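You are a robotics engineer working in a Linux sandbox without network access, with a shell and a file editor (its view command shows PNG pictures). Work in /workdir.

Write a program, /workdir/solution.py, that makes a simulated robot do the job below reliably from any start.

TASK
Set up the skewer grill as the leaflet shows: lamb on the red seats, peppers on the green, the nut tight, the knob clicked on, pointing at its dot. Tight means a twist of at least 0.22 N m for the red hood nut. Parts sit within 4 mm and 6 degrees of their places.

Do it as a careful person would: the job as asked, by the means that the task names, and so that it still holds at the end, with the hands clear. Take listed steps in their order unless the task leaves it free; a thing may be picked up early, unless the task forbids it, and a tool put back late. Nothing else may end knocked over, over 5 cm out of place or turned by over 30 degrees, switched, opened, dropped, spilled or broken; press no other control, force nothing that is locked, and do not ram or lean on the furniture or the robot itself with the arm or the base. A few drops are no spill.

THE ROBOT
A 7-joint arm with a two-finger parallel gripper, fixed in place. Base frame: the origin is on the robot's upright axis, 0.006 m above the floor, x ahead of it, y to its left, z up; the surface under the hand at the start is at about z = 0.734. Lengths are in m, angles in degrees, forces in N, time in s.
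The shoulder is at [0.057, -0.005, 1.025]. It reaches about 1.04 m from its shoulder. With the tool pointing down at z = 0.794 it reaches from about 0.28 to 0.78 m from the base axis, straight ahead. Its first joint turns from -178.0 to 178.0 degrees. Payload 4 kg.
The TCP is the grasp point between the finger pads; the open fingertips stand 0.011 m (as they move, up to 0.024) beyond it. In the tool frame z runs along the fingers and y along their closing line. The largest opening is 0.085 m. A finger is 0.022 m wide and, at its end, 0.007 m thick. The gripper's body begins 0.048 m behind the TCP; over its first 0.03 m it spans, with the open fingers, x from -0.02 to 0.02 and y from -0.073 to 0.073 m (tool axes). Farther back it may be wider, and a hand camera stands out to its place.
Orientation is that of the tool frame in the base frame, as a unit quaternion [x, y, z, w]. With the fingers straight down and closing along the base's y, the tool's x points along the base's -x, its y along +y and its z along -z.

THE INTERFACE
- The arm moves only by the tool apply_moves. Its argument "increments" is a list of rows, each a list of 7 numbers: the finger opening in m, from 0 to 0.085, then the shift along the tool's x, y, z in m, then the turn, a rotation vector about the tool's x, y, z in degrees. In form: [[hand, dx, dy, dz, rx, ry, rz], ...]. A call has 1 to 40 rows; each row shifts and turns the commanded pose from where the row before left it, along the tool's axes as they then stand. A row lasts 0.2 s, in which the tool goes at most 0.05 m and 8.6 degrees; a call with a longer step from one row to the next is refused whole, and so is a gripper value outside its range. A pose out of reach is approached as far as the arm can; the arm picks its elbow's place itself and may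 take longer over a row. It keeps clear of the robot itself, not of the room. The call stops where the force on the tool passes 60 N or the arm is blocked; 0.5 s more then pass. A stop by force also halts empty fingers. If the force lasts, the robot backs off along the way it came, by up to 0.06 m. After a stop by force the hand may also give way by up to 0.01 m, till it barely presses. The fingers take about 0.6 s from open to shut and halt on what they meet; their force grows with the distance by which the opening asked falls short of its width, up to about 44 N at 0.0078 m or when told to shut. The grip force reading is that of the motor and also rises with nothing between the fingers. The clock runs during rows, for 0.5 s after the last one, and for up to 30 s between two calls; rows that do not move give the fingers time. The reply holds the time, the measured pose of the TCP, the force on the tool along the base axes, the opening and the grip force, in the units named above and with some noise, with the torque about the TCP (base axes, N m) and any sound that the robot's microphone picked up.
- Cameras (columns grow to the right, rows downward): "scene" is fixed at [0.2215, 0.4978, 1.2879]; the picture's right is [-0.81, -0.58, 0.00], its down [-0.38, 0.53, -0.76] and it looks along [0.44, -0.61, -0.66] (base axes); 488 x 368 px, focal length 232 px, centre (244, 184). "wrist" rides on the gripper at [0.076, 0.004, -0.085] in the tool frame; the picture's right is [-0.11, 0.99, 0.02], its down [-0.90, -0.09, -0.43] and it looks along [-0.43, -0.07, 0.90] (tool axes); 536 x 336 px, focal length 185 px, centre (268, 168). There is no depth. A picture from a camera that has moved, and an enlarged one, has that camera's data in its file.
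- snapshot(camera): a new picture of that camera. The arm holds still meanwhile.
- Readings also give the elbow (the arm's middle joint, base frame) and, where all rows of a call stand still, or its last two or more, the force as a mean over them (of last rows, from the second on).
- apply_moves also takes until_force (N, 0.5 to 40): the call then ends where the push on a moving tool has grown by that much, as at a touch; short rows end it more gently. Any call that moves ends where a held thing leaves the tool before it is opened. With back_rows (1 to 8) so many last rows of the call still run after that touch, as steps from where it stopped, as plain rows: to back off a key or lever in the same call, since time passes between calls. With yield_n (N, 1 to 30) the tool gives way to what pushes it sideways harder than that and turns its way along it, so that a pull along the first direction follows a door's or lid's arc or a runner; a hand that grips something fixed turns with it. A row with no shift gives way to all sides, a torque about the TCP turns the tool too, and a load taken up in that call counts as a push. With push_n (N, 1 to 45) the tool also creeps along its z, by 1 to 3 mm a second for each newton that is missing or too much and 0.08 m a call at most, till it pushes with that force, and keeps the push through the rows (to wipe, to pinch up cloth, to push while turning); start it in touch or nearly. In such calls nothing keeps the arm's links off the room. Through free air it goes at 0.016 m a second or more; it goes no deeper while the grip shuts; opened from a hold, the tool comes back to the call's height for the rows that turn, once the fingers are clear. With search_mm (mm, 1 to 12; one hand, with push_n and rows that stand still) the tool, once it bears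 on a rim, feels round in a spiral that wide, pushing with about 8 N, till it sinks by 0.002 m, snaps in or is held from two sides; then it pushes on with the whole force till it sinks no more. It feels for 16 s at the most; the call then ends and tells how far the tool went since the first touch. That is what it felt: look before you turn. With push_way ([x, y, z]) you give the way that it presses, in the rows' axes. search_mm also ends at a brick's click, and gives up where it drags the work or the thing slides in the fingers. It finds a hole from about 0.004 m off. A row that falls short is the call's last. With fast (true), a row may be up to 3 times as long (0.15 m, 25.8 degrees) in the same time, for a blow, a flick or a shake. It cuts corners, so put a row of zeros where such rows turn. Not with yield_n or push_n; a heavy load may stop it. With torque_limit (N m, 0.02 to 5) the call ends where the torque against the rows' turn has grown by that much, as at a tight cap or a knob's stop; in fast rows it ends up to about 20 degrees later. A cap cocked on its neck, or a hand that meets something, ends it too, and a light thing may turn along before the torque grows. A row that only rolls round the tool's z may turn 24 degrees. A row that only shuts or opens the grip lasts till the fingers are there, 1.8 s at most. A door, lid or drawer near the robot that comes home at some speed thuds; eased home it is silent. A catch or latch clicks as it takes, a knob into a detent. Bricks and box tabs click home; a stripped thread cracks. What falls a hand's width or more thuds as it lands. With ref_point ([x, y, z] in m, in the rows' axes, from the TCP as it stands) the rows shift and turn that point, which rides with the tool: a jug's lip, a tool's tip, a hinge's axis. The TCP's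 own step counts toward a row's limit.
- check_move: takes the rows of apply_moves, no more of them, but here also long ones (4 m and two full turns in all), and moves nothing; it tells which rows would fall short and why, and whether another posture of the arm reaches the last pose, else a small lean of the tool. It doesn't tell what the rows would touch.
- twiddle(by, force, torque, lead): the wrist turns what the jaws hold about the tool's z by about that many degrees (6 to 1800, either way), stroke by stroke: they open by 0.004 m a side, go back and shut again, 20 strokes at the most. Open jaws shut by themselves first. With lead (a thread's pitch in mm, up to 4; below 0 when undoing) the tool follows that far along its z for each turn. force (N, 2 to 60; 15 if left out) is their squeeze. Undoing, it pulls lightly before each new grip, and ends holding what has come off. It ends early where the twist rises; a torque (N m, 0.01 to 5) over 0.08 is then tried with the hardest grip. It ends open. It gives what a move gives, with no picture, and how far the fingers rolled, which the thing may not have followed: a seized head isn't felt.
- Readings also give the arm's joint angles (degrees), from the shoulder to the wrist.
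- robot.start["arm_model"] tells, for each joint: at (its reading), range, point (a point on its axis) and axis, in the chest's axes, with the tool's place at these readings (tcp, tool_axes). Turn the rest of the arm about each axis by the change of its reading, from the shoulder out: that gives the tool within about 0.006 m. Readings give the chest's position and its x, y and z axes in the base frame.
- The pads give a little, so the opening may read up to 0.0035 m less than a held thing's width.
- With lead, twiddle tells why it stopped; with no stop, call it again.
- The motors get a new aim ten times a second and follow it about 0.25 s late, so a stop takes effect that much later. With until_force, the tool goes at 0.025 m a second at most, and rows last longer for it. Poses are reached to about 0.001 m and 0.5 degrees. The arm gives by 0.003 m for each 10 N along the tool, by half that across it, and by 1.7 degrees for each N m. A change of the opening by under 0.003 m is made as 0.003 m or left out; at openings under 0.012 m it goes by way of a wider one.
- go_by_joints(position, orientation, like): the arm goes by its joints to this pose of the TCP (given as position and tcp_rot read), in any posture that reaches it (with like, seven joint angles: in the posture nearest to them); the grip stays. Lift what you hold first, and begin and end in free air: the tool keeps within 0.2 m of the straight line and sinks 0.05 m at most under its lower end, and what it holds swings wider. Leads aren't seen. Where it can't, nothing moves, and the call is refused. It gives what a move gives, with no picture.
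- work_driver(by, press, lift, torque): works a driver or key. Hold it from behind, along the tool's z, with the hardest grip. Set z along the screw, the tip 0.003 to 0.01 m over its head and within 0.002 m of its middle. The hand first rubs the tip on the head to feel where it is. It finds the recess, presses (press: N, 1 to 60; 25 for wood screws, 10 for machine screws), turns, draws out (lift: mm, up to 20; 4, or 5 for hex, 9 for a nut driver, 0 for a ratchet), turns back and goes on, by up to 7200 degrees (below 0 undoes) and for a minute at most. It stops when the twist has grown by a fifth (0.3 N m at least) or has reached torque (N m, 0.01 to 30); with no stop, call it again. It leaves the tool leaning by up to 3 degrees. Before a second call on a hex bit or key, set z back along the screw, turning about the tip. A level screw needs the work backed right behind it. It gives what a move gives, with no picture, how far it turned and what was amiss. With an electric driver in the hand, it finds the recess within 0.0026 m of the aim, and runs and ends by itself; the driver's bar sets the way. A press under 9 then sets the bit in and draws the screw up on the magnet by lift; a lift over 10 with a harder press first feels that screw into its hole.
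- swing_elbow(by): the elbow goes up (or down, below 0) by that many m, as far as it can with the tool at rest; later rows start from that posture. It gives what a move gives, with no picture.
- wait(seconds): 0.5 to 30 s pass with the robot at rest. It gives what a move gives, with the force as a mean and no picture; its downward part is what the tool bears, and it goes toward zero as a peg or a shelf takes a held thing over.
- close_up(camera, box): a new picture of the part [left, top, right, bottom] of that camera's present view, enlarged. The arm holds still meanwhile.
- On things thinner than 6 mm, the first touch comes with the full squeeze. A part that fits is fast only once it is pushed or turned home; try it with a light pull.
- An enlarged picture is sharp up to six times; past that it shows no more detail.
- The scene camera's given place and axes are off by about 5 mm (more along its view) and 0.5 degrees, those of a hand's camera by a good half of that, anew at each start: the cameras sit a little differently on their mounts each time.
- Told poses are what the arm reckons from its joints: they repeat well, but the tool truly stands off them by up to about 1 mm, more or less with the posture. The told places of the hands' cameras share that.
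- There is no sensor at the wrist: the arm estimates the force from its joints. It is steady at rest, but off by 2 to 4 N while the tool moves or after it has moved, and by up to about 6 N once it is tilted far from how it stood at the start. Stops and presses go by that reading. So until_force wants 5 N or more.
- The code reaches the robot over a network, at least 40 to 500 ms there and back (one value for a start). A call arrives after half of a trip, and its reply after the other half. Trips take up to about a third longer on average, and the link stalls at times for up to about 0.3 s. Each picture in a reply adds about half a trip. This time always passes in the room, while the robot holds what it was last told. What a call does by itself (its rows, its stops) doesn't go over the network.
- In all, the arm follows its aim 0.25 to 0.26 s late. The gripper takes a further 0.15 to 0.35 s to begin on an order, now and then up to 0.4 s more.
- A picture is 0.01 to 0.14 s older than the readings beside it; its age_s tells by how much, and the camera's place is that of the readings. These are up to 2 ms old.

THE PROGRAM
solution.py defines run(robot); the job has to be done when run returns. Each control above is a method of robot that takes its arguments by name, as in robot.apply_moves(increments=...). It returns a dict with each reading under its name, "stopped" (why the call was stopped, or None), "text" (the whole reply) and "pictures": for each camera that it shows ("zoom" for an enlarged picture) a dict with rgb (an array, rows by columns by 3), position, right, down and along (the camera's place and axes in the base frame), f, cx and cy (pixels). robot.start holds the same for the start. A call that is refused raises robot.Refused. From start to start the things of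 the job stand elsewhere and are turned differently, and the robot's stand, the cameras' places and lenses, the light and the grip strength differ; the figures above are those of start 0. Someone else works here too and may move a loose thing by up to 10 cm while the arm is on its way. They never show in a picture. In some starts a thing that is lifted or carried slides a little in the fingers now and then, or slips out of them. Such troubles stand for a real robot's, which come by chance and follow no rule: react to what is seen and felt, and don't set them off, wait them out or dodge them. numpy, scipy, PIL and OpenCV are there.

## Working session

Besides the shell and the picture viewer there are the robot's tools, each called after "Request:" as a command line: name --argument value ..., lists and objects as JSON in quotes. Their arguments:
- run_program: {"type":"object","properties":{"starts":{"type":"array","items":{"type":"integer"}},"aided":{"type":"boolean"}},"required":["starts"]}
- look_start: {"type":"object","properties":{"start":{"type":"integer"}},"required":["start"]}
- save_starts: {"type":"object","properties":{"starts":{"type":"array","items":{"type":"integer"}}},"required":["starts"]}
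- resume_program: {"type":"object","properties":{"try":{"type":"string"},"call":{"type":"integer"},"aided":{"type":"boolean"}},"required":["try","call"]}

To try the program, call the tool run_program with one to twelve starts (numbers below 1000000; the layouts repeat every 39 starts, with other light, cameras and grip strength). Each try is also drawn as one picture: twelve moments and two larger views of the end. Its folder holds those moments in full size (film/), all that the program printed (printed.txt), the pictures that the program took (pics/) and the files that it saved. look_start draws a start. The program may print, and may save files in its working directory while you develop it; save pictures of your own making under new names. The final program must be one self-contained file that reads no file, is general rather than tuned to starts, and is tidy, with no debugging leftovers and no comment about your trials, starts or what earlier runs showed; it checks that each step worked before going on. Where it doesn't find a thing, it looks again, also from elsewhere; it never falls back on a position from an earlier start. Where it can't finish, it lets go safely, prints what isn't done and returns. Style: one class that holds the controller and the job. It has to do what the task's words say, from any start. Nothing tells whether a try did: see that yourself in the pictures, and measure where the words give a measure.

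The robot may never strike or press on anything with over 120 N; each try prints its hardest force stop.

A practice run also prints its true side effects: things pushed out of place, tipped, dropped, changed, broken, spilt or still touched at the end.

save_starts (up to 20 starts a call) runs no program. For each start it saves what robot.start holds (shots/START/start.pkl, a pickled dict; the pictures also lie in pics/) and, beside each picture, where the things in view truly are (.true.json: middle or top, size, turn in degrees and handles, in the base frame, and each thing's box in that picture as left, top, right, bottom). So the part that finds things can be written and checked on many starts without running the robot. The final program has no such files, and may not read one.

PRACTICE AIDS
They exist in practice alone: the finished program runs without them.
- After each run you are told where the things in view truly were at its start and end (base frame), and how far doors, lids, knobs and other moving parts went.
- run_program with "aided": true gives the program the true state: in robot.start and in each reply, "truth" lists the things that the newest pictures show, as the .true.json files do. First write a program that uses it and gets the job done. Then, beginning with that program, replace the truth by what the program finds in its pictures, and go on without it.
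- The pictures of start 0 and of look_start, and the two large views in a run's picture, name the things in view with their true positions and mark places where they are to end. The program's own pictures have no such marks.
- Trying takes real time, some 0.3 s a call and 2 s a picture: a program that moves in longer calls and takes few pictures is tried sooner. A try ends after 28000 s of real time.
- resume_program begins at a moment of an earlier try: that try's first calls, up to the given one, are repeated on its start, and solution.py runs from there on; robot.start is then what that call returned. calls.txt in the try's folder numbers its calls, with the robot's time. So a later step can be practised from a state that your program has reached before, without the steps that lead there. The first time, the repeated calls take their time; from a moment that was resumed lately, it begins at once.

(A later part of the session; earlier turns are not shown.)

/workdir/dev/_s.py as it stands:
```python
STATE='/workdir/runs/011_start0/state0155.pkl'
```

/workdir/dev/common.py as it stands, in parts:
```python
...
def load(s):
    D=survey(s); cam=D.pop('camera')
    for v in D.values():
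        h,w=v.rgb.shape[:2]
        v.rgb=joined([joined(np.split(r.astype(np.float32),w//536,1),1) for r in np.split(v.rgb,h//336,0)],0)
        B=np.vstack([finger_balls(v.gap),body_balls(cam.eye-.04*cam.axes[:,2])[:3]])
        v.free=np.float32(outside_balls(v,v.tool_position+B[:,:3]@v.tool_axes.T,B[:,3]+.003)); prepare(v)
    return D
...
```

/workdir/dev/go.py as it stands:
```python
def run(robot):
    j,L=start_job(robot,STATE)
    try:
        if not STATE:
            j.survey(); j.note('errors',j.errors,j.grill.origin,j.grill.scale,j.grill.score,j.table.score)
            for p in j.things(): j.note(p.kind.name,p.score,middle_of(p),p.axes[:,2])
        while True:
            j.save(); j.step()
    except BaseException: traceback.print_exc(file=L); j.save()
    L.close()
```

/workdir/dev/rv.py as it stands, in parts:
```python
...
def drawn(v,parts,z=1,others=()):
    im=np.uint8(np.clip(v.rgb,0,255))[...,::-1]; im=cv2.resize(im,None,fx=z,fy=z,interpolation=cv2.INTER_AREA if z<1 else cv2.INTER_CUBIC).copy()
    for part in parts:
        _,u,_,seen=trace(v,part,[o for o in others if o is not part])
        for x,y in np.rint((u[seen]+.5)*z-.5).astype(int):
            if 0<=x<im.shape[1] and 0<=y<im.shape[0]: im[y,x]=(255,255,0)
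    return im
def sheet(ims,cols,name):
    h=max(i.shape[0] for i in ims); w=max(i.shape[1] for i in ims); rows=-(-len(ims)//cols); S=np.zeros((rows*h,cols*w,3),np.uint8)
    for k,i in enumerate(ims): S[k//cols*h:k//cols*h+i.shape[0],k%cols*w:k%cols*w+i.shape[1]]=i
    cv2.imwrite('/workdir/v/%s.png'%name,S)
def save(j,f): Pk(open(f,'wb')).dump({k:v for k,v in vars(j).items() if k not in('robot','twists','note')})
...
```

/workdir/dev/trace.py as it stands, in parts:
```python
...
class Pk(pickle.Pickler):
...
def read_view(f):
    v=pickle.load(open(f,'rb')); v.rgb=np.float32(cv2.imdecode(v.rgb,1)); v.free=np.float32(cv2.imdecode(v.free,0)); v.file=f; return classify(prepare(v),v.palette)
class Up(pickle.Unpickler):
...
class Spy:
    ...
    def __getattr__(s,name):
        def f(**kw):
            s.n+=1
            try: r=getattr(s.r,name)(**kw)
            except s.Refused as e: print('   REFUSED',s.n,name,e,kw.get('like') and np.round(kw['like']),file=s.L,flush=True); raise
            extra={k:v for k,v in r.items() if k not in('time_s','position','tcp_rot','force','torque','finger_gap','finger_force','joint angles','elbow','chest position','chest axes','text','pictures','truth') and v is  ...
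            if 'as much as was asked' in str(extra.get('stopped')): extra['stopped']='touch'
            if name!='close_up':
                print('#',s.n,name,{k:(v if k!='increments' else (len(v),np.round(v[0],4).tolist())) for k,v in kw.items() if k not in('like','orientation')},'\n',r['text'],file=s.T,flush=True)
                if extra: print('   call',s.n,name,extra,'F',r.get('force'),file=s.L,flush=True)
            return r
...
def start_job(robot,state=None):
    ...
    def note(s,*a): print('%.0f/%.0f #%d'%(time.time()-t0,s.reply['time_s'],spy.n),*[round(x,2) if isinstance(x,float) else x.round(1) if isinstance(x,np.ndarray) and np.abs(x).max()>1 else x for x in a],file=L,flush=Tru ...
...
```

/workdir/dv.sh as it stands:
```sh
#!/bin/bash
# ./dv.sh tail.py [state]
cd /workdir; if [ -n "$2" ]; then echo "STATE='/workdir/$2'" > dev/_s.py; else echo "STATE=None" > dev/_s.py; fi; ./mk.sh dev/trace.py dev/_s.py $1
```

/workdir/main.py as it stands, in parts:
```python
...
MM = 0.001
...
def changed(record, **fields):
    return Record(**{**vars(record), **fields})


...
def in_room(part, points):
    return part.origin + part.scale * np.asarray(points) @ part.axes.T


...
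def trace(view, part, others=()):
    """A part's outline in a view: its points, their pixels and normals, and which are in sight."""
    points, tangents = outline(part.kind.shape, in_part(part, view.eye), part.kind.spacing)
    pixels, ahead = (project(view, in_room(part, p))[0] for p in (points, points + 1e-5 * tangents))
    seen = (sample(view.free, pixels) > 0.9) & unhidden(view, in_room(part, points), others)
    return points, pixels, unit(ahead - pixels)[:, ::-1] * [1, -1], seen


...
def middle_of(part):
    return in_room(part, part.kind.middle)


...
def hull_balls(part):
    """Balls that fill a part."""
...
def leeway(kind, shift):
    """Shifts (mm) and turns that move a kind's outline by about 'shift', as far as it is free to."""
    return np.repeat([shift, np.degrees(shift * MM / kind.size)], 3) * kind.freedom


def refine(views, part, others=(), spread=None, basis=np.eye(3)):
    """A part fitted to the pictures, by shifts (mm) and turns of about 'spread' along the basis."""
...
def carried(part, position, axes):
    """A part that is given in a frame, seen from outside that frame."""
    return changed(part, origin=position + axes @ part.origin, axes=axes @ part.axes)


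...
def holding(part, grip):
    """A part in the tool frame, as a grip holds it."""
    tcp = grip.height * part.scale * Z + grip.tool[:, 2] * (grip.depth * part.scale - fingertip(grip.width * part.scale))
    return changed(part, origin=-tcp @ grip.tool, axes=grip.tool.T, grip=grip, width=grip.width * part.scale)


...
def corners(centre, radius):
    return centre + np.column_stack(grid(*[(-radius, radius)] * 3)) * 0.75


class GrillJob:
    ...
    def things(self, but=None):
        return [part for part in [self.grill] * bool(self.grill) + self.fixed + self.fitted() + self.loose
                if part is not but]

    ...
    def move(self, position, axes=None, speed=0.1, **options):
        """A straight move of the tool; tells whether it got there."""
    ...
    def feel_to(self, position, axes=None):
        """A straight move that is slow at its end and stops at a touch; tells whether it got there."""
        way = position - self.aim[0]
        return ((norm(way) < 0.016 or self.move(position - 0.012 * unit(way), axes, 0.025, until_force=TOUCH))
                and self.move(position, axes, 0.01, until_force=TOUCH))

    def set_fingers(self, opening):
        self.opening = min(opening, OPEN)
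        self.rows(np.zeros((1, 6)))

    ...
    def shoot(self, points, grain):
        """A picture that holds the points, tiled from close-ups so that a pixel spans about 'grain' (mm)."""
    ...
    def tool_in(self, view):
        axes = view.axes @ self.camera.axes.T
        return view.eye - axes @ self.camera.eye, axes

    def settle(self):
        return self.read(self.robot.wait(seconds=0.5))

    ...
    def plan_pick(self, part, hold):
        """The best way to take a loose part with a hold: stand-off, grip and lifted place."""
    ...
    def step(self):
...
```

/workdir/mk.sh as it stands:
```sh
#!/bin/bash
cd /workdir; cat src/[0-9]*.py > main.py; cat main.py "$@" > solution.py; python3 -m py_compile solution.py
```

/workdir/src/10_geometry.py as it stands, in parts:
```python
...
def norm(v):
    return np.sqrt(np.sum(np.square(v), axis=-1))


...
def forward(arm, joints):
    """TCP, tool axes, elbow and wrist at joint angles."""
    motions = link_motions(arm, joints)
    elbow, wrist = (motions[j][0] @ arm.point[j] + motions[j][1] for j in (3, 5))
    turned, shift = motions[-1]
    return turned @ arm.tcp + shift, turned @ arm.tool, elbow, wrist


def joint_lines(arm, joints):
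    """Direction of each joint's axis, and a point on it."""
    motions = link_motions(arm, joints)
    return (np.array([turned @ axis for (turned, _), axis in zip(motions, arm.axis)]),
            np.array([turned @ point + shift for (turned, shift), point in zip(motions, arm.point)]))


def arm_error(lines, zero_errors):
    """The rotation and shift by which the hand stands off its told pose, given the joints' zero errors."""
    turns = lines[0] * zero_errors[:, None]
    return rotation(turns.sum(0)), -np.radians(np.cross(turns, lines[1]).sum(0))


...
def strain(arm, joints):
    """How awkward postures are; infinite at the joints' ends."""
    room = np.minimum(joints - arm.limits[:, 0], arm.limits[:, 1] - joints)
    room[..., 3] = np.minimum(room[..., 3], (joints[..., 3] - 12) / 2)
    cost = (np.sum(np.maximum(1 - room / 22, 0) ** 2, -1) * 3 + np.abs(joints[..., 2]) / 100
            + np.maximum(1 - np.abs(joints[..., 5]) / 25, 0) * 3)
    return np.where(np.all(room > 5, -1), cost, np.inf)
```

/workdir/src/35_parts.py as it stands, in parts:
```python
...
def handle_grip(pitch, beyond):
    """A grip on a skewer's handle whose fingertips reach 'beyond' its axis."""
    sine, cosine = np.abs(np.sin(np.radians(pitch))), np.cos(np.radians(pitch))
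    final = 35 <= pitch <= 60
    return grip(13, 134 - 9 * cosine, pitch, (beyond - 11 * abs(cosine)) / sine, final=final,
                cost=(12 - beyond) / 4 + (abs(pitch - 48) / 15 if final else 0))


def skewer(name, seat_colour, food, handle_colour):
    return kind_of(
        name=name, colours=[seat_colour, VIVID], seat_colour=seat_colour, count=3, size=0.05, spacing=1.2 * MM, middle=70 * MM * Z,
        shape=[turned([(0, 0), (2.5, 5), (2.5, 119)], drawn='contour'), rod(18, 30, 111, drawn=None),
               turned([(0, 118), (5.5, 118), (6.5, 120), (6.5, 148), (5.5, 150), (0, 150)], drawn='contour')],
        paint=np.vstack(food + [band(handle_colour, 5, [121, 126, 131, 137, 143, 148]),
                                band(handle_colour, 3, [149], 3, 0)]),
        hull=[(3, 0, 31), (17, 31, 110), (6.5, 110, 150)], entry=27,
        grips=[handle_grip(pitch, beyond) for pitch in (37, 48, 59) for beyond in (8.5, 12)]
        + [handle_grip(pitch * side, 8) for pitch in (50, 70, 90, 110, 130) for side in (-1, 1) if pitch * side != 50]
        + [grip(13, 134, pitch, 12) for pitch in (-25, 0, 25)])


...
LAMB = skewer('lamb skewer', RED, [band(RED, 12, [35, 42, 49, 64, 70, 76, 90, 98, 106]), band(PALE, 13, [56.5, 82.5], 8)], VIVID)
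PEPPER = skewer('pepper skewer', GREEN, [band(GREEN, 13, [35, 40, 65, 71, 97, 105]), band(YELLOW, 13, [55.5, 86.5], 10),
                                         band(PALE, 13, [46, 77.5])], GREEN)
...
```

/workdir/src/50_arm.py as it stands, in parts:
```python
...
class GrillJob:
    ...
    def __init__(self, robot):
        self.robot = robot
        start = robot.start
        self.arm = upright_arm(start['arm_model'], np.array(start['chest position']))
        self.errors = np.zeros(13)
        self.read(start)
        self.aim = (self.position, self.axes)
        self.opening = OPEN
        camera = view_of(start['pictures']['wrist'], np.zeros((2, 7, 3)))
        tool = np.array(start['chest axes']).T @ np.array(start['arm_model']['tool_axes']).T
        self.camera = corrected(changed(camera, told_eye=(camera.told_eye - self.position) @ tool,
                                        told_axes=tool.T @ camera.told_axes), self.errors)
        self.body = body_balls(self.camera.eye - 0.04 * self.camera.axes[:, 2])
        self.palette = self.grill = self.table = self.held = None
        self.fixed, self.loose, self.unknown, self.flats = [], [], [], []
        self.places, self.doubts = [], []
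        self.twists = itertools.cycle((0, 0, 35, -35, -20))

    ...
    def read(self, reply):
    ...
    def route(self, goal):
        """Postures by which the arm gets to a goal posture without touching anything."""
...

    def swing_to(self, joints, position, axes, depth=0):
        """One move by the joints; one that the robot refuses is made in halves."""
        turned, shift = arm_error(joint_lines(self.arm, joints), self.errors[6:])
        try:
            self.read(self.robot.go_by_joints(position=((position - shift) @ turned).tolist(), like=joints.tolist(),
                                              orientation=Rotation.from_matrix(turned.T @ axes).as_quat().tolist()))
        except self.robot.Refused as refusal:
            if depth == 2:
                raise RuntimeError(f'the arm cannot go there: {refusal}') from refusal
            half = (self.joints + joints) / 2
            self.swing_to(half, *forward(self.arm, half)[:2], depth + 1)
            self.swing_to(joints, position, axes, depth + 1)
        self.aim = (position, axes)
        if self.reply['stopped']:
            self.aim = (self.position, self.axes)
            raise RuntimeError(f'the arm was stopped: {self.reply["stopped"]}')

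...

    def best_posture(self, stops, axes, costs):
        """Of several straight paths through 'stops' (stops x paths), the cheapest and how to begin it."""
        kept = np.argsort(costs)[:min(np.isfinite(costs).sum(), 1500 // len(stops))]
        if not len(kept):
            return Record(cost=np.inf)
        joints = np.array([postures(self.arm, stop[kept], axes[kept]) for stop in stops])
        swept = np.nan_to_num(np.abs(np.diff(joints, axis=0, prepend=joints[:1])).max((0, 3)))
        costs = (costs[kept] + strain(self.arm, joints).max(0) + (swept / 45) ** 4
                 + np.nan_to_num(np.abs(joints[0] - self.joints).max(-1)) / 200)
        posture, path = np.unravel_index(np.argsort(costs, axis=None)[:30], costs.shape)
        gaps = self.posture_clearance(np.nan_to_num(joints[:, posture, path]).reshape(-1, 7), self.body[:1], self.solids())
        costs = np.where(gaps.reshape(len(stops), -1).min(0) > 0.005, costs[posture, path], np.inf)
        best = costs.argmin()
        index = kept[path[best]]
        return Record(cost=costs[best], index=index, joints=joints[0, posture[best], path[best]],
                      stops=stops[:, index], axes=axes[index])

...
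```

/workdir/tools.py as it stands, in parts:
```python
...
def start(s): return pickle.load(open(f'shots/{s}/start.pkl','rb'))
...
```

View /workdir/runs/012_start0/film.png

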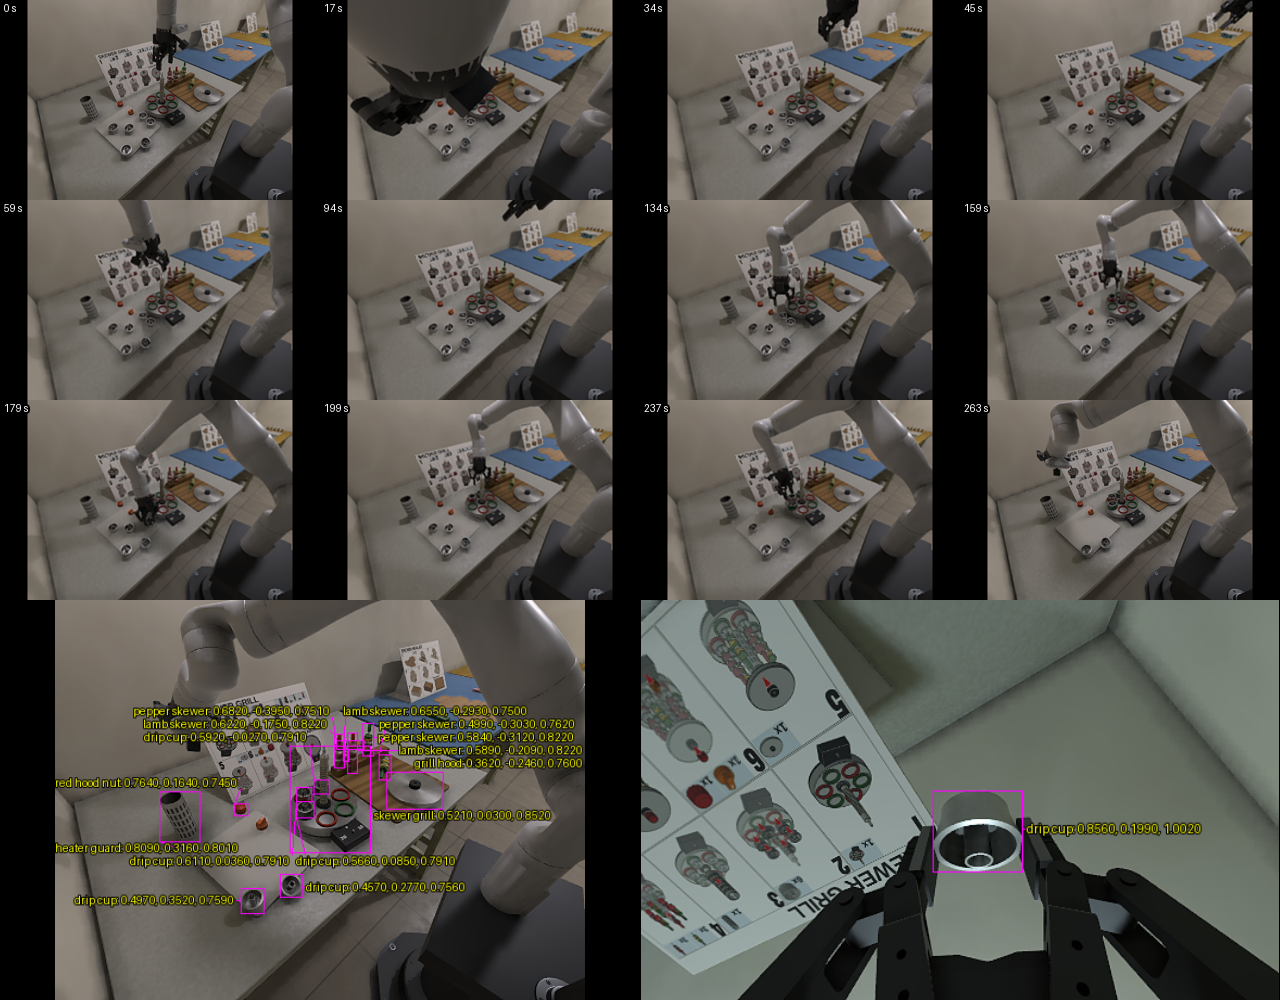

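```bash
cd /workdir && python3 - <<'E'
p='src/10_geometry.py'; s=open(p).read()
s=s.replace("            + np.maximum(1 - np.abs(joints[..., 5]) / 25, 0) * 3)","            + (joints[..., 4] / 85) ** 4 + np.maximum(1 - np.abs(joints[..., 5]) / 25, 0) * 3)")
open(p,'w').write(s)
p='src/50_arm.py'; s=open(p).read()
a=s.index("    def swing_to"); b=s.index("    def best_posture")
s=s[:a]+'''    def swing_to(self, joints, position, axes):
        """A move by the joints; one that bulges far from the straight line is made in halves."""
        half = (self.joints + joints) / 2
        midway, midway_axes, _, _ = forward(self.arm, half)
        if norm(midway - (self.position + position) / 2) > 0.14 or midway[2] < min(self.position[2], position[2]) - 0.03:
            self.swing_to(half, midway, midway_axes)
            self.swing_to(joints, position, axes)
            return
        turned, shift = arm_error(joint_lines(self.arm, joints), self.errors[6:])
        self.read(self.robot.go_by_joints(position=((position - shift) @ turned).tolist(), like=joints.tolist(),
                                          orientation=Rotation.from_matrix(turned.T @ axes).as_quat().tolist()))
        self.aim = (position, axes)
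        if self.reply['stopped']:
            self.aim = (self.position, self.axes)
            raise RuntimeError(f'the arm was stopped: {self.reply["stopped"]}')

    def travel(self, joints, position, axes):
        for via in self.route(joints)[:-1]:
            self.swing_to(via, *forward(self.arm, via)[:2])
        self.swing_to(joints, position, axes)

'''+s[b:]
open(p,'w').write(s)
p='dev/trace.py'; s=open(p).read()
s=s.replace("except s.Refused as e: print(","except s.Refused as e: s.n-=1; print(")
open(p,'w').write(s)
import pickle
print(pickle.load(open('shots/0/start.pkl','rb'))['arm_model']['range'])
E
./dv.sh dev/go.py runs/011_start0/state0155.pkl
```

```text
[[-175.0, 175.0], [-126.0, 126.0], [-175.0, 175.0], [2.0, 145.0], [-175.0, 175.0], [-117.0, 117.0], [-175.0, 175.0]]
```

Request:
resume_program --try "011_start0" --call 155

```text
start 0: the program ran to its end; ended at 470 s after 172 calls; force stops 0; side effects: grill skewer0 broken; grill skewer1 broken; grill skewer1 is still touched; picture: runs/013_start0/film.png
truly, at the start (base frame, m): skewer grill middle [0.521, 0.03, 0.852], turned -107.0 degrees; drip cup middle [0.497, 0.352, 0.759], turned 123.0 degrees; drip cup middle [0.457, 0.277, 0.756], turned -84.0 degrees; drip cup middle [0.51, 0.171, 0.759], turned 109.0 degrees; drip cup middle [0.638, 0.31, 0.759], turned -11.0 degrees; drip cup middle [0.572, 0.265, 0.759], turned -74.0 degrees; drip cup middle [0.571, 0.164, 0.759], turned 69.0 degrees; lamb skewer middle [0.622, -0.175, 0.822], turned -106.0 degrees; pepper skewer middle [0.584, -0.312, 0.822], turned -133.0 degrees; lamb skewer middle [0.589, -0.209, 0.822], turned -110.0 degrees; pepper skewer middle [0.499, -0.303, 0.762], turned 7.0 degrees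; lamb skewer middle [0.655, -0.293, 0.75], turned 20.0 degrees; pepper skewer middle [0.682, -0.395, 0.751], turned -77.0 degrees; heater guard middle [0.809, 0.316, 0.801], turned -164.0 degrees; grill hood middle [0.362, -0.246, 0.76], turned 12.0 degrees; red hood nut middle [0.764, 0.164, 0.745], turned 103.0 degrees
truly, at the end (base frame, m): skewer grill middle [0.521, 0.03, 0.852], turned -107.0 degrees; drip cup middle [0.502, 0.071, 0.791], turned -127.0 degrees; drip cup middle [0.482, 0.006, 0.791], turned 172.0 degrees; drip cup middle [0.593, -0.027, 0.791], turned 77.0 degrees; drip cup middle [0.528, -0.042, 0.791], turned 136.0 degrees; drip cup middle [0.566, 0.085, 0.791], turned -22.0 degrees; drip cup middle [0.611, 0.037, 0.791], turned 76.0 degrees; lamb skewer middle [0.604, 0.053, 0.818], turned 57.0 degrees; pepper skewer middle [0.59, -0.041, 0.885], turned -87.0 degrees; lamb skewer middle [0.589, -0.209, 0.822], turned -110.0 degrees; pepper skewer middle [0.499, -0.303, 0.762], turned 7.0 degrees; lamb skewer middle [0.655, -0.293, 0.75], turned 20.0 degrees; pepper skewer middle [0.682, -0.395, 0.751], turned -77.0 degrees; heater guard middle [0.547, 0.022, 0.843], turned -148.0 degrees; grill hood middle [0.362, -0.246, 0.76], turned 12.0 degrees; red hood nut middle [0.764, 0.164, 0.745], turned 103.0 degrees
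```

```bash
cd /workdir && ./lg 013_start0
```

```text
== 013_start0
#155 PLAN cup [0.638 0.311 0.743] -8.96 [0. 0.064 0.04] [-0.309 0. -0.951] [38.8 55.4 0. 59.3 20.4 64.5 86.4]
#161 pregrasp 0.63 0.64 [-0.177 -0.128 0.396]
#168 hold 0.75 [0.5 -0.3 9.] [-0.7 -3.1 0.3]
#172 hold 0.71 [-0.257 -0.071 0.34] [0.255 -0.109 -0.074]
#176 grill 0.56 [1.5 0.7 0.] 0.58
#178 miss [-0.1 -0.2 -14.7]
 call 180 apply_moves {'stopped': 'touch'} F [0.2, -2.3, 0.9]
#180 height -0.36
#185 grill 0.54 [-0.157 -0.097 0.] 0.08
#185 placed 0.69 [-0.183 -0.271 0.302] 0.63
#185 PLAN cup [0.497 0.353 0.743] -8.67 [0.055 -0.032 0.04] [-0.309 0. -0.951] [27.9 51.3 0. 68.1 -17.1 69.3 -57.]
#193 pregrasp 0.61 0.67 [-0.03 0.08 0.311]
#200 hold 0.66 [-1.3 -0.8 1.2] [0.276 -0.958 -0.089]
#204 hold 0.75 [-0.337 0.073 0.352] [-0.082 -0.171 0.049]
#208 grill 0.53 [-1.3 -1. 0.] -0.33
#210 miss [-0. 0.2 -14.9]
 call 212 apply_moves {'stopped': 'touch'} F [-0.6, -0.6, -0.6]
#212 height -0.68
#217 grill 0.5 [0.498 -0.103 0.] 0.22
#217 placed 0.74 [0.361 0.321 -0.438] 0.75
#217 PLAN cup [0.464 0.277 0.742] -7.91 [0.055 0.032 0.04] [-0.309 0. -0.951] [38.9 33.3 0. 104.3 8.1 37.2 -47.6]
#223 pregrasp 0.61 0.63 [-0.015 0.11 0.026]
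#230 hold 0.68 [-1.8 -0.6 1.6] [-0.1 -1.1 0.]
#235 hold 0.67 [0.536 -0.041 -0.595] [-0.114 0.343 0.021]
#239 grill 0.57 [1.8 0.5 0.] 0.08
#241 miss [-0.4 -0.4 -14.7]
 call 243 apply_moves {'stopped': 'touch'} F [0.8, -0.5, 0.0]
#243 height -0.06
#248 grill 0.51 [-0.029 0.349 0.] -0.0
#248 placed 0.76 [-0.811 0.316 0.416] 0.66
#248 PLAN guard [0.808 0.317 0.734] -9.8 [0. 0. 0.04] [-0.788 0. -0.616] [2.6 62.8 0. 53.4 -59.5 58.7 -79.7]
#253 pregrasp 0.64 0.67 [0.009 0.017 0.265]
#261 hold 0.72 [0.28 -0.626 -0.61] [-0.028 0.044 0.069]
#266 hold 0.9 [-0.027 -0. 0.518] [0.042 -0.378 -0.053]
#267 grill 0.04 [-0.8 2.3 0.] -0.82
#269 miss [-0.2 -0.3 -200.9]
 call 271 apply_moves {'stopped': 'touch'} F [2.5, -3.1, 0.3]
#271 height 0.9
#276 grill 0.52 [-1.2 0.3 0.] 0.04
#276 placed 0.78 [-0.7 0.2 1.1] 0.29
#276 PLAN lamb skewer [0.628 -0.178 0.744] -11.9 [-0.055 -0.032 0.044] [-0.423 0. -0.906] [-33. 42.5 0. 66.2 -25.4 74.9 -73.6]
#281 pregrasp 0.6 0.6 [-0.9 2.9 1.]
#289 hold 0.3 [-47. 3.9 15.6] [-2. -20.3 0.6]
#294 hold 0.41 [23.5 -2.7 -1.3] [0.2 10.9 -0.5]
#296 grill 0.57 [0.096 -0.555 0.] -0.09
#298 miss [-0.3 0.2 -34.]
#300 height -5.62
#305 grill 0.51 [-0.815 0.207 0.] 0.18
#305 placed 0.15 [3.1 -1.5 -1.3] 3.26
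#305 PLAN pepper skewer [0.585 -0.312 0.744] -11.58 [-0.055 0.032 0.044] [-0.423 0. -0.906] [-46.5 43.3 0. 65.1 -26.4 73.1 -83.2]
#309 pregrasp 0.62 0.43 [-0.2 1.2 -0.2]
#317 hold 0.32 [7.5 -6.8 -1.7] [1.6 7.4 -0.6]
#323 hold 0.45 [-7. 5.8 12.5] [-1.8 -1.1 1.1]
#324 grill 0.51 [0.436 0.08 0.] -0.11
#326 miss [0.5 -0.9 -34.1]
 call 327 apply_moves {'stopped': 'touch'} F [3.1, -0.1, 1.7]
#327 height 18.76
 j.save(); j.step()
 self.fit(plan.place)
 raise KeyboardInterrupt
KeyboardInterrupt
```

```bash
cd /workdir && cat > tx <<'E'
#!/usr/bin/env python3
import sys,re
t=open('/workdir/runs/%s/texts.txt'%sys.argv[1]).read(); a,b=int(sys.argv[2]),int(sys.argv[3])
for c in re.split(r'^# ',t,flags=re.M)[1:]:
    if a<=int(c.split()[0])<=b: print(' '.join(l.strip() for l in c.split('\n') if not re.match(r' ?(chest|elbow|joint|tcp_rot|mean force)',l)).replace('apply_moves','mv').replace("'increments': ",'').replace('finger_',''))
E
chmod +x tx; ./tx 013_start0 278 304; cat >> dev/rv.py <<'E'
def fits(run,ns,name='a',cols=3,h=420):
    ims=[]
    for n in ns:
        fs=sorted(glob.glob('/workdir/runs/%s/fit%04d_*.pkl'%(run,n))); vs,p0,others,a,k,p=Up(fs[-1]).load(); v=vs[-1]
        im=drawn(v,[p],min(h/v.rgb.shape[0],536/v.rgb.shape[1]),others); cv2.putText(im,str(n),(4,16),0,.5,(0,255,255)); ims.append(im)
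    sheet(ims,cols,name)
E
python3 -c "
exec(open('/workdir/dev/rv.py').read()); fits('013_start0',[281,289,294,305,317,323])"
```

```text
278 go_by_joints {'position': [0.6096550842347412, -0.20313521417510302, 0.9517772583600919]} time_s: 411.3 position: [0.6104, -0.2038, 0.9515] force: [1.8, -1.5, 0.1] torque: [0.09, 0.16, 0.13] gap: 0.0621 force: 0.1 
279 mv {(1, [0.0255, 0.0, 0.0, 0.0, 0.0, 0.0, 0.0])} time_s: 412.5 position: [0.6097, -0.2029, 0.9519] force: [1.5, -1.8, -0.2] torque: [0.15, 0.04, -0.03] gap: 0.0252 force: 0.1 
282 mv {(1, [0.0255, 0.0013, -0.0013, 0.0192, -1.4956, -1.863, 0.7007])} time_s: 414.3 position: [0.6146, -0.198, 0.9345] force: [2.5, -1.6, 0.4] torque: [-0.05, 0.2, 0.23] gap: 0.0252 force: 0.1 
283 mv {(7, [0.0255, 0.0, -0.0, 0.0047, 0.0, 0.0, 0.0]), 'until_force': 6} time_s: 416.3 position: [0.6207, -0.1838, 0.9049] force: [1.9, -0.5, 0.2] torque: [-0.14, 0.21, 0.08] gap: 0.0252 force: 0.0 
284 mv {(6, [0.0255, 0.0, -0.0, 0.002, 0.0, 0.0, 0.0]), 'until_force': 6} time_s: 418.2 position: [0.6225, -0.1789, 0.8942] force: [2.3, -1.6, -0.3] torque: [0.1, 0.4, 0.29] gap: 0.0252 force: 0.1 
285 mv {(1, [0.0, 0.0, 0.0, 0.0, 0.0, 0.0, 0.0])} time_s: 419.4 position: [0.6217, -0.1794, 0.8944] force: [0.3, -0.5, 0.5] torque: [0.08, 0.42, 0.38] gap: 0.0104 force: 43.3 
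286 mv {(6, [0.0, -0.0049, 0.0003, -0.0097, 0.0, 0.0, 0.0])} time_s: 421.2 position: [0.6215, -0.1782, 0.9592] force: [2.5, -2.6, -0.2] torque: [0.04, 0.23, 0.27] gap: 0.0099 force: 43.9 
287 wait {'seconds': 0.5} time_s: 422.3 position: [0.6215, -0.1783, 0.9587] force: [2.5, -2.5, -0.1] torque: [0.02, 0.24, 0.27] gap: 0.0099 force: 43.8 
290 go_by_joints {'position': [0.6208248888874147, -0.17818866711211365, 1.0177904060254934]} time_s: 424.6 position: [0.6208, -0.1773, 1.0185] force: [3.2, -1.7, -1.1] torque: [0.17, 0.24, 0.14] gap: 0.0099 force: 43.9 
291 go_by_joints {'position': [0.6109927935725358, 0.036360361972908574, 0.9730469576045933]} time_s: 426.9 position: [0.6113, 0.0369, 0.9733] force: [-0.2, -1.4, -0.6] torque: [-0.08, -0.09, -0.01] gap: 0.0099 force: 43.0 
292 wait {'seconds': 0.5} time_s: 428.1 position: [0.6113, 0.0366, 0.9732] force: [-0.2, -1.4, -0.7] torque: [-0.08, -0.08, -0.01] gap: 0.0099 force: 43.7 
297 mv {(3, [0.0, 0.0024, 0.0008, 0.0011, -0.0845, -3.624, 0.1362])} time_s: 430.6 position: [0.6124, 0.0297, 0.9695] force: [2.0, -0.5, -0.3] torque: [0.13, 0.17, 0.01] gap: 0.0099 force: 43.8 
298 wait {'seconds': 0.5} time_s: 431.8 position: [0.6123, 0.0297, 0.9692] force: [2.0, -0.5, -0.1] torque: [0.13, 0.22, 0.15] gap: 0.0099 force: 43.6 
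299 mv {(6, [0.0, 0.0012, 0.0002, 0.0045, -0.0, 0.0, 0.0]), 'until_force': 6} time_s: 433.6 position: [0.6118, 0.0298, 0.941] force: [1.0, -0.7, -0.6] torque: [0.04, 0.15, 0.07] gap: 0.0099 force: 43.4 
300 mv {(6, [0.0, 0.0005, 0.0001, 0.0019, -0.0, 0.0, 0.0]), 'until_force': 6} time_s: 435.4 position: [0.6116, 0.0296, 0.9296] force: [0.8, -1.4, -0.2] torque: [0.0, 0.09, 0.02] gap: 0.0099 force: 43.4 
301 mv {(1, [0.0215, 0.0, 0.0, 0.0, 0.0, 0.0, 0.0])} time_s: 436.6 position: [0.6117, 0.0296, 0.9298] force: [1.1, -1.5, 0.3] torque: [0.05, 0.13, 0.07] gap: 0.0215 force: 0.0 
302 mv {(5, [0.0215, 0.0, -0.0, -0.011, -0.0, 0.0, 0.0])} time_s: 438.3 position: [0.6177, 0.0151, 0.9828] force: [1.7, -0.7, -0.5] torque: [-0.01, 0.06, 0.13] gap: 0.0215 force: 0.1 
303 wait {'seconds': 0.5} time_s: 439.4 position: [0.6173, 0.0155, 0.9828] force: [1.5, -1.0, -0.1] torque: [-0.02, 0.05, -0.14] gap: 0.0215 force: 0.1 
```

View /workdir/v/a.png

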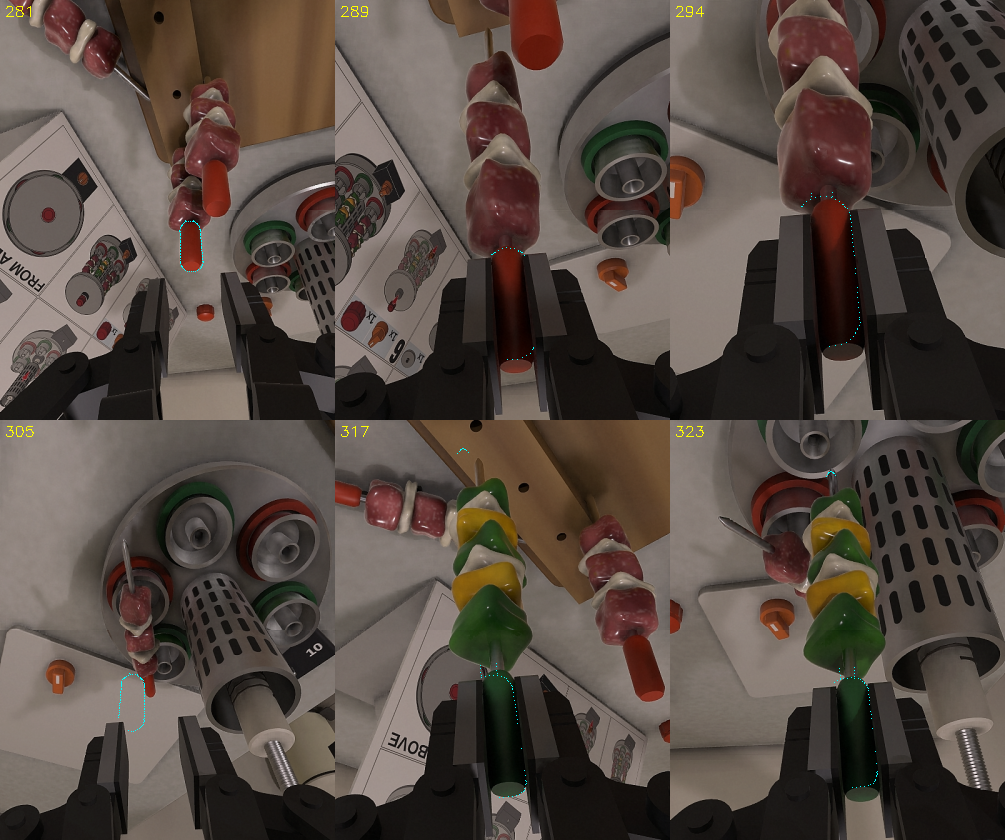

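```bash
cd /workdir && sed -i 's/grip(13, 134, pitch, 12) for/grip(13, 134, pitch, 12, final=False) for/' src/35_parts.py && cat > dev/x1.py <<'E'

def run(robot):
    j,L=start_job(robot,STATE)
    try:
        parts=[p for p in j.loose if p.kind in (LAMB,PEPPER) and p.axes[2,2]>.9]
        for part,seq in zip(parts,([0],[.0165,.0125],[.0165,.0125,.0095])):
            hold=holding(part,handle_grip(48,12)); plan=j.plan_pick(part,hold); j.note(part.kind.name,middle_of(part),plan.cost)
            j.travel(plan.joints,plan.stops[0],plan.axes); j.set_fingers(.026)
            view=j.shoot(corners(middle_of(part),.1),.3); others=j.things(part)
            seen=refine(part.views+[view],part,others,leeway(part.kind,1.5)); turned=seen.axes@part.axes.T
            position,axes=seen.origin+turned@(plan.stops[1]-part.origin),turned@plan.axes
            j.move(position-.045*axes[:,2],axes); j.feel_to(position)
            for o in seq:
                j.set_fingers(o); j.note(o,j.gap,j.reply['finger_force']); j.settle(); j.note(o,j.gap,j.reply['finger_force'])
            r=j.robot.snapshot(camera='wrist'); j.note([t for t in r['truth'] if norm(np.array(t['centre'])-middle_of(part))<.015])
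            j.shoot(corners(in_room(part,(0,0,.125)),.04),.1)
            j.set_fingers(.026); j.move(plan.stops[0],plan.axes)
    except BaseException: traceback.print_exc(file=L)
    L.close()
E
./dv.sh dev/x1.py runs/013_start0/state0276.pkl
```

```text
(no output)
```

Request:
resume_program --try "013_start0" --call 276 --aided true

```text
start 0: the program ran to its end; ended at 478 s after 67 calls; force stops 0; side effects: grill skewer0 broken; picture: runs/014_start0/film.png
truly, at the start (base frame, m): skewer grill middle [0.521, 0.03, 0.852], turned -107.0 degrees; drip cup middle [0.497, 0.352, 0.759], turned 123.0 degrees; drip cup middle [0.457, 0.277, 0.756], turned -84.0 degrees; drip cup middle [0.51, 0.171, 0.759], turned 109.0 degrees; drip cup middle [0.638, 0.31, 0.759], turned -11.0 degrees; drip cup middle [0.572, 0.265, 0.759], turned -74.0 degrees; drip cup middle [0.571, 0.164, 0.759], turned 69.0 degrees; lamb skewer middle [0.622, -0.175, 0.822], turned -106.0 degrees; pepper skewer middle [0.584, -0.312, 0.822], turned -133.0 degrees; lamb skewer middle [0.589, -0.209, 0.822], turned -110.0 degrees; pepper skewer middle [0.499, -0.303, 0.762], turned 7.0 degrees; lamb skewer middle [0.655, -0.293, 0.75], turned 20.0 degrees; pepper skewer middle [0.682, -0.395, 0.751], turned -77.0 degrees; heater guard middle [0.809, 0.316, 0.801], turned -164.0 degrees; grill hood middle [0.362, -0.246, 0.76], turned 12.0 degrees; red hood nut middle [0.764, 0.164, 0.745], turned 103.0 degrees
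truly, at the end (base frame, m): skewer grill middle [0.521, 0.03, 0.852], turned -107.0 degrees; drip cup middle [0.502, 0.071, 0.791], turned -127.0 degrees; drip cup middle [0.482, 0.006, 0.791], turned 172.0 degrees; drip cup middle [0.592, -0.027, 0.791], turned 77.0 degrees; drip cup middle [0.527, -0.041, 0.791], turned 138.0 degrees; drip cup middle [0.566, 0.085, 0.791], turned -22.0 degrees; drip cup middle [0.611, 0.036, 0.791], turned 76.0 degrees; lamb skewer middle [0.624, -0.173, 0.822], turned -105.0 degrees; pepper skewer middle [0.584, -0.312, 0.822], turned -133.0 degrees; lamb skewer middle [0.589, -0.128, 0.755], turned 148.0 degrees; pepper skewer middle [0.499, -0.303, 0.762], turned 7.0 degrees; lamb skewer middle [0.655, -0.293, 0.75], turned 20.0 degrees; pepper skewer middle [0.682, -0.395, 0.751], turned -77.0 degrees; heater guard middle [0.547, 0.022, 0.843], turned -147.0 degrees; grill hood middle [0.362, -0.246, 0.76], turned 12.0 degrees; red hood nut middle [0.764, 0.164, 0.745], turned 103.0 degrees
```

```bash
cd /workdir && ./lg 014_start0
```

```text
== 014_start0
#276 lamb skewer [0.627 -0.176 0.816] 0.68
#289 0 0.01 43.3
#290 0 0.01 43.6
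 call 291 snapshot {'taken': ''} F None
#291 [{'name': 'lamb skewer', 'centre': [0.622, -0.175, 0.822], 'size': [0.036, 0.036, 0.156], 'yaw': -107.0, 'tilt': 1, 'foot_top_z': [0.744, 0.9]}]
#297 lamb skewer [0.595 -0.211 0.817] 0.75
#310 0.02 0.02 0.1
#311 0.02 0.02 0.1
#312 0.01 0.01 4.0
#313 0.01 0.01 3.6
 call 314 snapshot {'taken': ''} F None
#314 [{'name': 'lamb skewer', 'centre': [0.589, -0.209, 0.822], 'size': [0.036, 0.036, 0.156], 'yaw': -110.0, 'tilt': 3, 'foot_top_z': [0.743, 0.901]}]
 call 320 apply_moves {'heard': 'thud'} F [3.6, -1.3, 1.9]
#320 pepper skewer [0.585 -0.313 0.816] 0.2
#331 0.02 0.02 0.1
#332 0.02 0.02 0.2
#333 0.01 0.01 2.5
#334 0.01 0.01 2.6
#335 0.01 0.01 15.7
#336 0.01 0.01 15.4
 call 337 snapshot {'taken': ''} F None
#337 [{'name': 'pepper skewer', 'centre': [0.584, -0.312, 0.822], 'size': [0.036, 0.036, 0.156], 'yaw': -133.0, 'tilt': 2, 'foot_top_z': [0.744, 0.9]}]
```

```bash
cd /workdir && ./tx 014_start0 308 320; ./tx 014_start0 333 336;  python3 - <<'E'
exec(open('/workdir/dev/rv.py').read())
fs=sorted(glob.glob('runs/014_start0/view*')); print(fs); ff=sorted(glob.glob('runs/014_start0/fit*')); ims=[]
for i,f in enumerate(fs):
    p=Up(ff[i//2]).load()[-1]; v=read_view(f); ims.append(drawn(v,[p],min(536/v.rgb.shape[1],480/v.rgb.shape[0])))
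sheet(ims[0::2]+ims[1::2],3,'a')
E
```

```text
308 mv {(7, [0.026, -0.0, -0.0, 0.0047, 0.0, 0.0, 0.0]), 'until_force': 6} time_s: 446.5 position: [0.5817, -0.2278, 0.898] force: [2.3, -2.9, 0.5] torque: [0.1, 0.07, 0.46] gap: 0.0255 force: 0.1 
309 mv {(7, [0.026, 0.0, 0.0, 0.0017, 0.0, 0.0, 0.0]), 'until_force': 6} time_s: 448.5 position: [0.5864, -0.2204, 0.8904] force: [2.9, -2.4, 1.9] torque: [-0.18, 0.4, 0.34] gap: 0.0255 force: 0.0 
310 mv {(1, [0.0165, 0.0, 0.0, 0.0, 0.0, 0.0, 0.0])} time_s: 449.7 position: [0.5864, -0.2203, 0.8904] force: [2.8, -2.3, 1.7] torque: [-0.17, 0.38, 0.33] gap: 0.0168 force: 0.1 
311 wait {'seconds': 0.5} time_s: 450.9 position: [0.5864, -0.2203, 0.8904] force: [3.0, -2.5, 1.7] torque: [-0.17, 0.39, 0.35] gap: 0.0168 force: 0.1 
312 mv {(1, [0.0125, 0.0, 0.0, 0.0, 0.0, 0.0, 0.0])} time_s: 451.9 position: [0.5862, -0.2202, 0.8904] force: [1.6, -2.2, 1.7] torque: [-0.11, 0.5, 0.34] gap: 0.0139 force: 4.0 
313 wait {'seconds': 0.5} time_s: 453.0 position: [0.5862, -0.2202, 0.8904] force: [1.6, -2.2, 1.8] torque: [-0.1, 0.51, 0.34] gap: 0.0139 force: 3.6 
314 snapshot {'camera': 'wrist'} taken 
319 mv {(1, [0.026, 0.0, 0.0, 0.0, 0.0, 0.0, 0.0])} time_s: 455.3 position: [0.5861, -0.2203, 0.8903] force: [2.6, -2.1, 1.9] torque: [-0.25, 0.02, 0.4] gap: 0.0255 force: 0.1 
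320 mv {(4, [0.026, -0.0, 0.0003, -0.016, 0.2524, 0.2848, -0.2792])} time_s: 456.9 position: [0.5626, -0.2609, 0.933] force: [3.6, -1.3, 1.9] torque: [-0.08, 0.21, 0.31] gap: 0.0255 force: 0.0 heard: thud 
333 mv {(1, [0.0125, 0.0, 0.0, 0.0, 0.0, 0.0, 0.0])} time_s: 470.4 position: [0.5754, -0.3217, 0.8887] force: [2.0, -1.5, 0.5] torque: [-0.05, 0.28, 0.48] gap: 0.0136 force: 2.5 
334 wait {'seconds': 0.5} time_s: 471.6 position: [0.5754, -0.3218, 0.8887] force: [2.2, -1.5, 0.6] torque: [-0.05, 0.28, 0.48] gap: 0.0136 force: 2.6 
335 mv {(1, [0.0095, 0.0, 0.0, 0.0, 0.0, 0.0, 0.0])} time_s: 472.8 position: [0.5751, -0.3213, 0.8887] force: [1.3, 0.1, 0.8] torque: [0.17, 0.27, 0.49] gap: 0.0128 force: 15.7 
336 wait {'seconds': 0.5} time_s: 473.9 position: [0.5751, -0.3214, 0.8887] force: [1.3, 0.4, 0.7] torque: [0.18, 0.27, 0.49] gap: 0.0128 force: 15.4 
['runs/014_start0/view0285.pkl', 'runs/014_start0/view0295.pkl', 'runs/014_start0/view0306.pkl', 'runs/014_start0/view0318.pkl', 'runs/014_start0/view0327.pkl', 'runs/014_start0/view0341.pkl']
```

View /workdir/v/a.png

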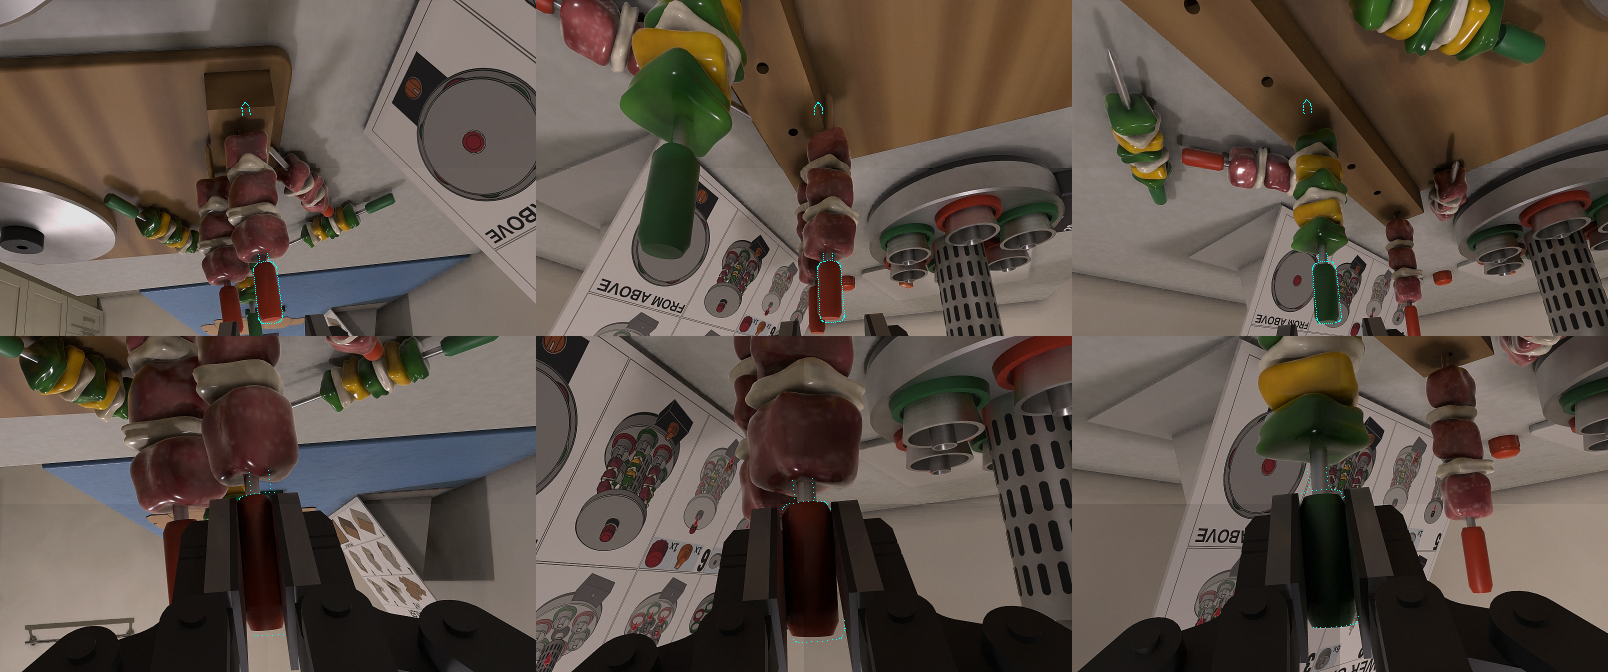

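```bash
cd /workdir
cat > dev/x2.py <<'E'

def run(robot):
    j,L=start_job(robot,STATE); J=GrillJob; under=iter([4,4,5.5,7,4,4,4,4]); sf=J.set_fingers; cur={}
    take=J.take
    def take2(s,plan): cur['hold']=plan.hold; take(s,plan)
    J.take=take2
    def snap(s,hold,tag):
        balls=hull_balls(carried(hold,s.position,s.axes)); v=s.shoot(np.vstack([corners(b[:3],b[3]+.012) for b in balls]),.3)
        Pk(open('hand%04d.pkl'%s.robot.n,'wb')).dump((tag,v,changed(hold,views=0),s.tool_in(v)))
    def sf2(s,o):
        if o==0 and cur['hold'].kind in (LAMB,PEPPER): sf(s,(13.3*s.grill.scale-next(under))*MM); s.note('grip',s.opening/MM,s.gap/MM,s.reply['finger_force'])
        else: sf(s,o)
        if o==0: snap(s,cur['hold'],'shut')
    J.set_fingers=sf2
    J.check_hold=lambda s: snap(s,s.held,'held')
    try:
        while True:
            j.save(); j.step()
    except BaseException: traceback.print_exc(file=L); j.save()
    L.close()
E
./dv.sh dev/x2.py runs/013_start0/state0276.pkl
```

```text
(no output)
```

Request:
resume_program --try "013_start0" --call 276

```text
start 0: the program ran to its end; ended at 563 s after 127 calls; force stops 0; side effects: none; picture: runs/015_start0/film.png
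truly, at the start (base frame, m): skewer grill middle [0.521, 0.03, 0.852], turned -107.0 degrees; drip cup middle [0.497, 0.352, 0.759], turned 123.0 degrees; drip cup middle [0.457, 0.277, 0.756], turned -84.0 degrees; drip cup middle [0.51, 0.171, 0.759], turned 109.0 degrees; drip cup middle [0.638, 0.31, 0.759], turned -11.0 degrees; drip cup middle [0.572, 0.265, 0.759], turned -74.0 degrees; drip cup middle [0.571, 0.164, 0.759], turned 69.0 degrees; lamb skewer middle [0.622, -0.175, 0.822], turned -106.0 degrees; pepper skewer middle [0.584, -0.312, 0.822], turned -133.0 degrees; lamb skewer middle [0.589, -0.209, 0.822], turned -110.0 degrees; pepper skewer middle [0.499, -0.303, 0.762], turned 7.0 degrees; lamb skewer middle [0.655, -0.293, 0.75], turned 20.0 degrees; pepper skewer middle [0.682, -0.395, 0.751], turned -77.0 degrees; heater guard middle [0.809, 0.316, 0.801], turned -164.0 degrees; grill hood middle [0.362, -0.246, 0.76], turned 12.0 degrees; red hood nut middle [0.764, 0.164, 0.745], turned 103.0 degrees
truly, at the end (base frame, m): skewer grill middle [0.521, 0.03, 0.852], turned -107.0 degrees; drip cup middle [0.502, 0.071, 0.791], turned -127.0 degrees; drip cup middle [0.482, 0.006, 0.791], turned 172.0 degrees; drip cup middle [0.527, -0.043, 0.791], turned 138.0 degrees; drip cup middle [0.566, 0.084, 0.791], turned -20.0 degrees; drip cup middle [0.611, 0.035, 0.791], turned 78.0 degrees; lamb skewer middle [0.528, -0.038, 0.857], turned -83.0 degrees; pepper skewer middle [0.595, -0.024, 0.857], turned -87.0 degrees; lamb skewer middle [0.613, 0.038, 0.857], turned -79.0 degrees; pepper skewer middle [0.567, 0.089, 0.857], turned -95.0 degrees; lamb skewer middle [0.655, -0.293, 0.75], turned 20.0 degrees; pepper skewer middle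 [0.682, -0.395, 0.751], turned -77.0 degrees; heater guard middle [0.547, 0.022, 0.843], turned -147.0 degrees; grill hood middle [0.363, -0.246, 0.76], turned 12.0 degrees; red hood nut middle [0.764, 0.164, 0.745], turned 103.0 degrees; orange timer knob middle [0.654, 0.177, 0.756], turned -167.0 degrees
```

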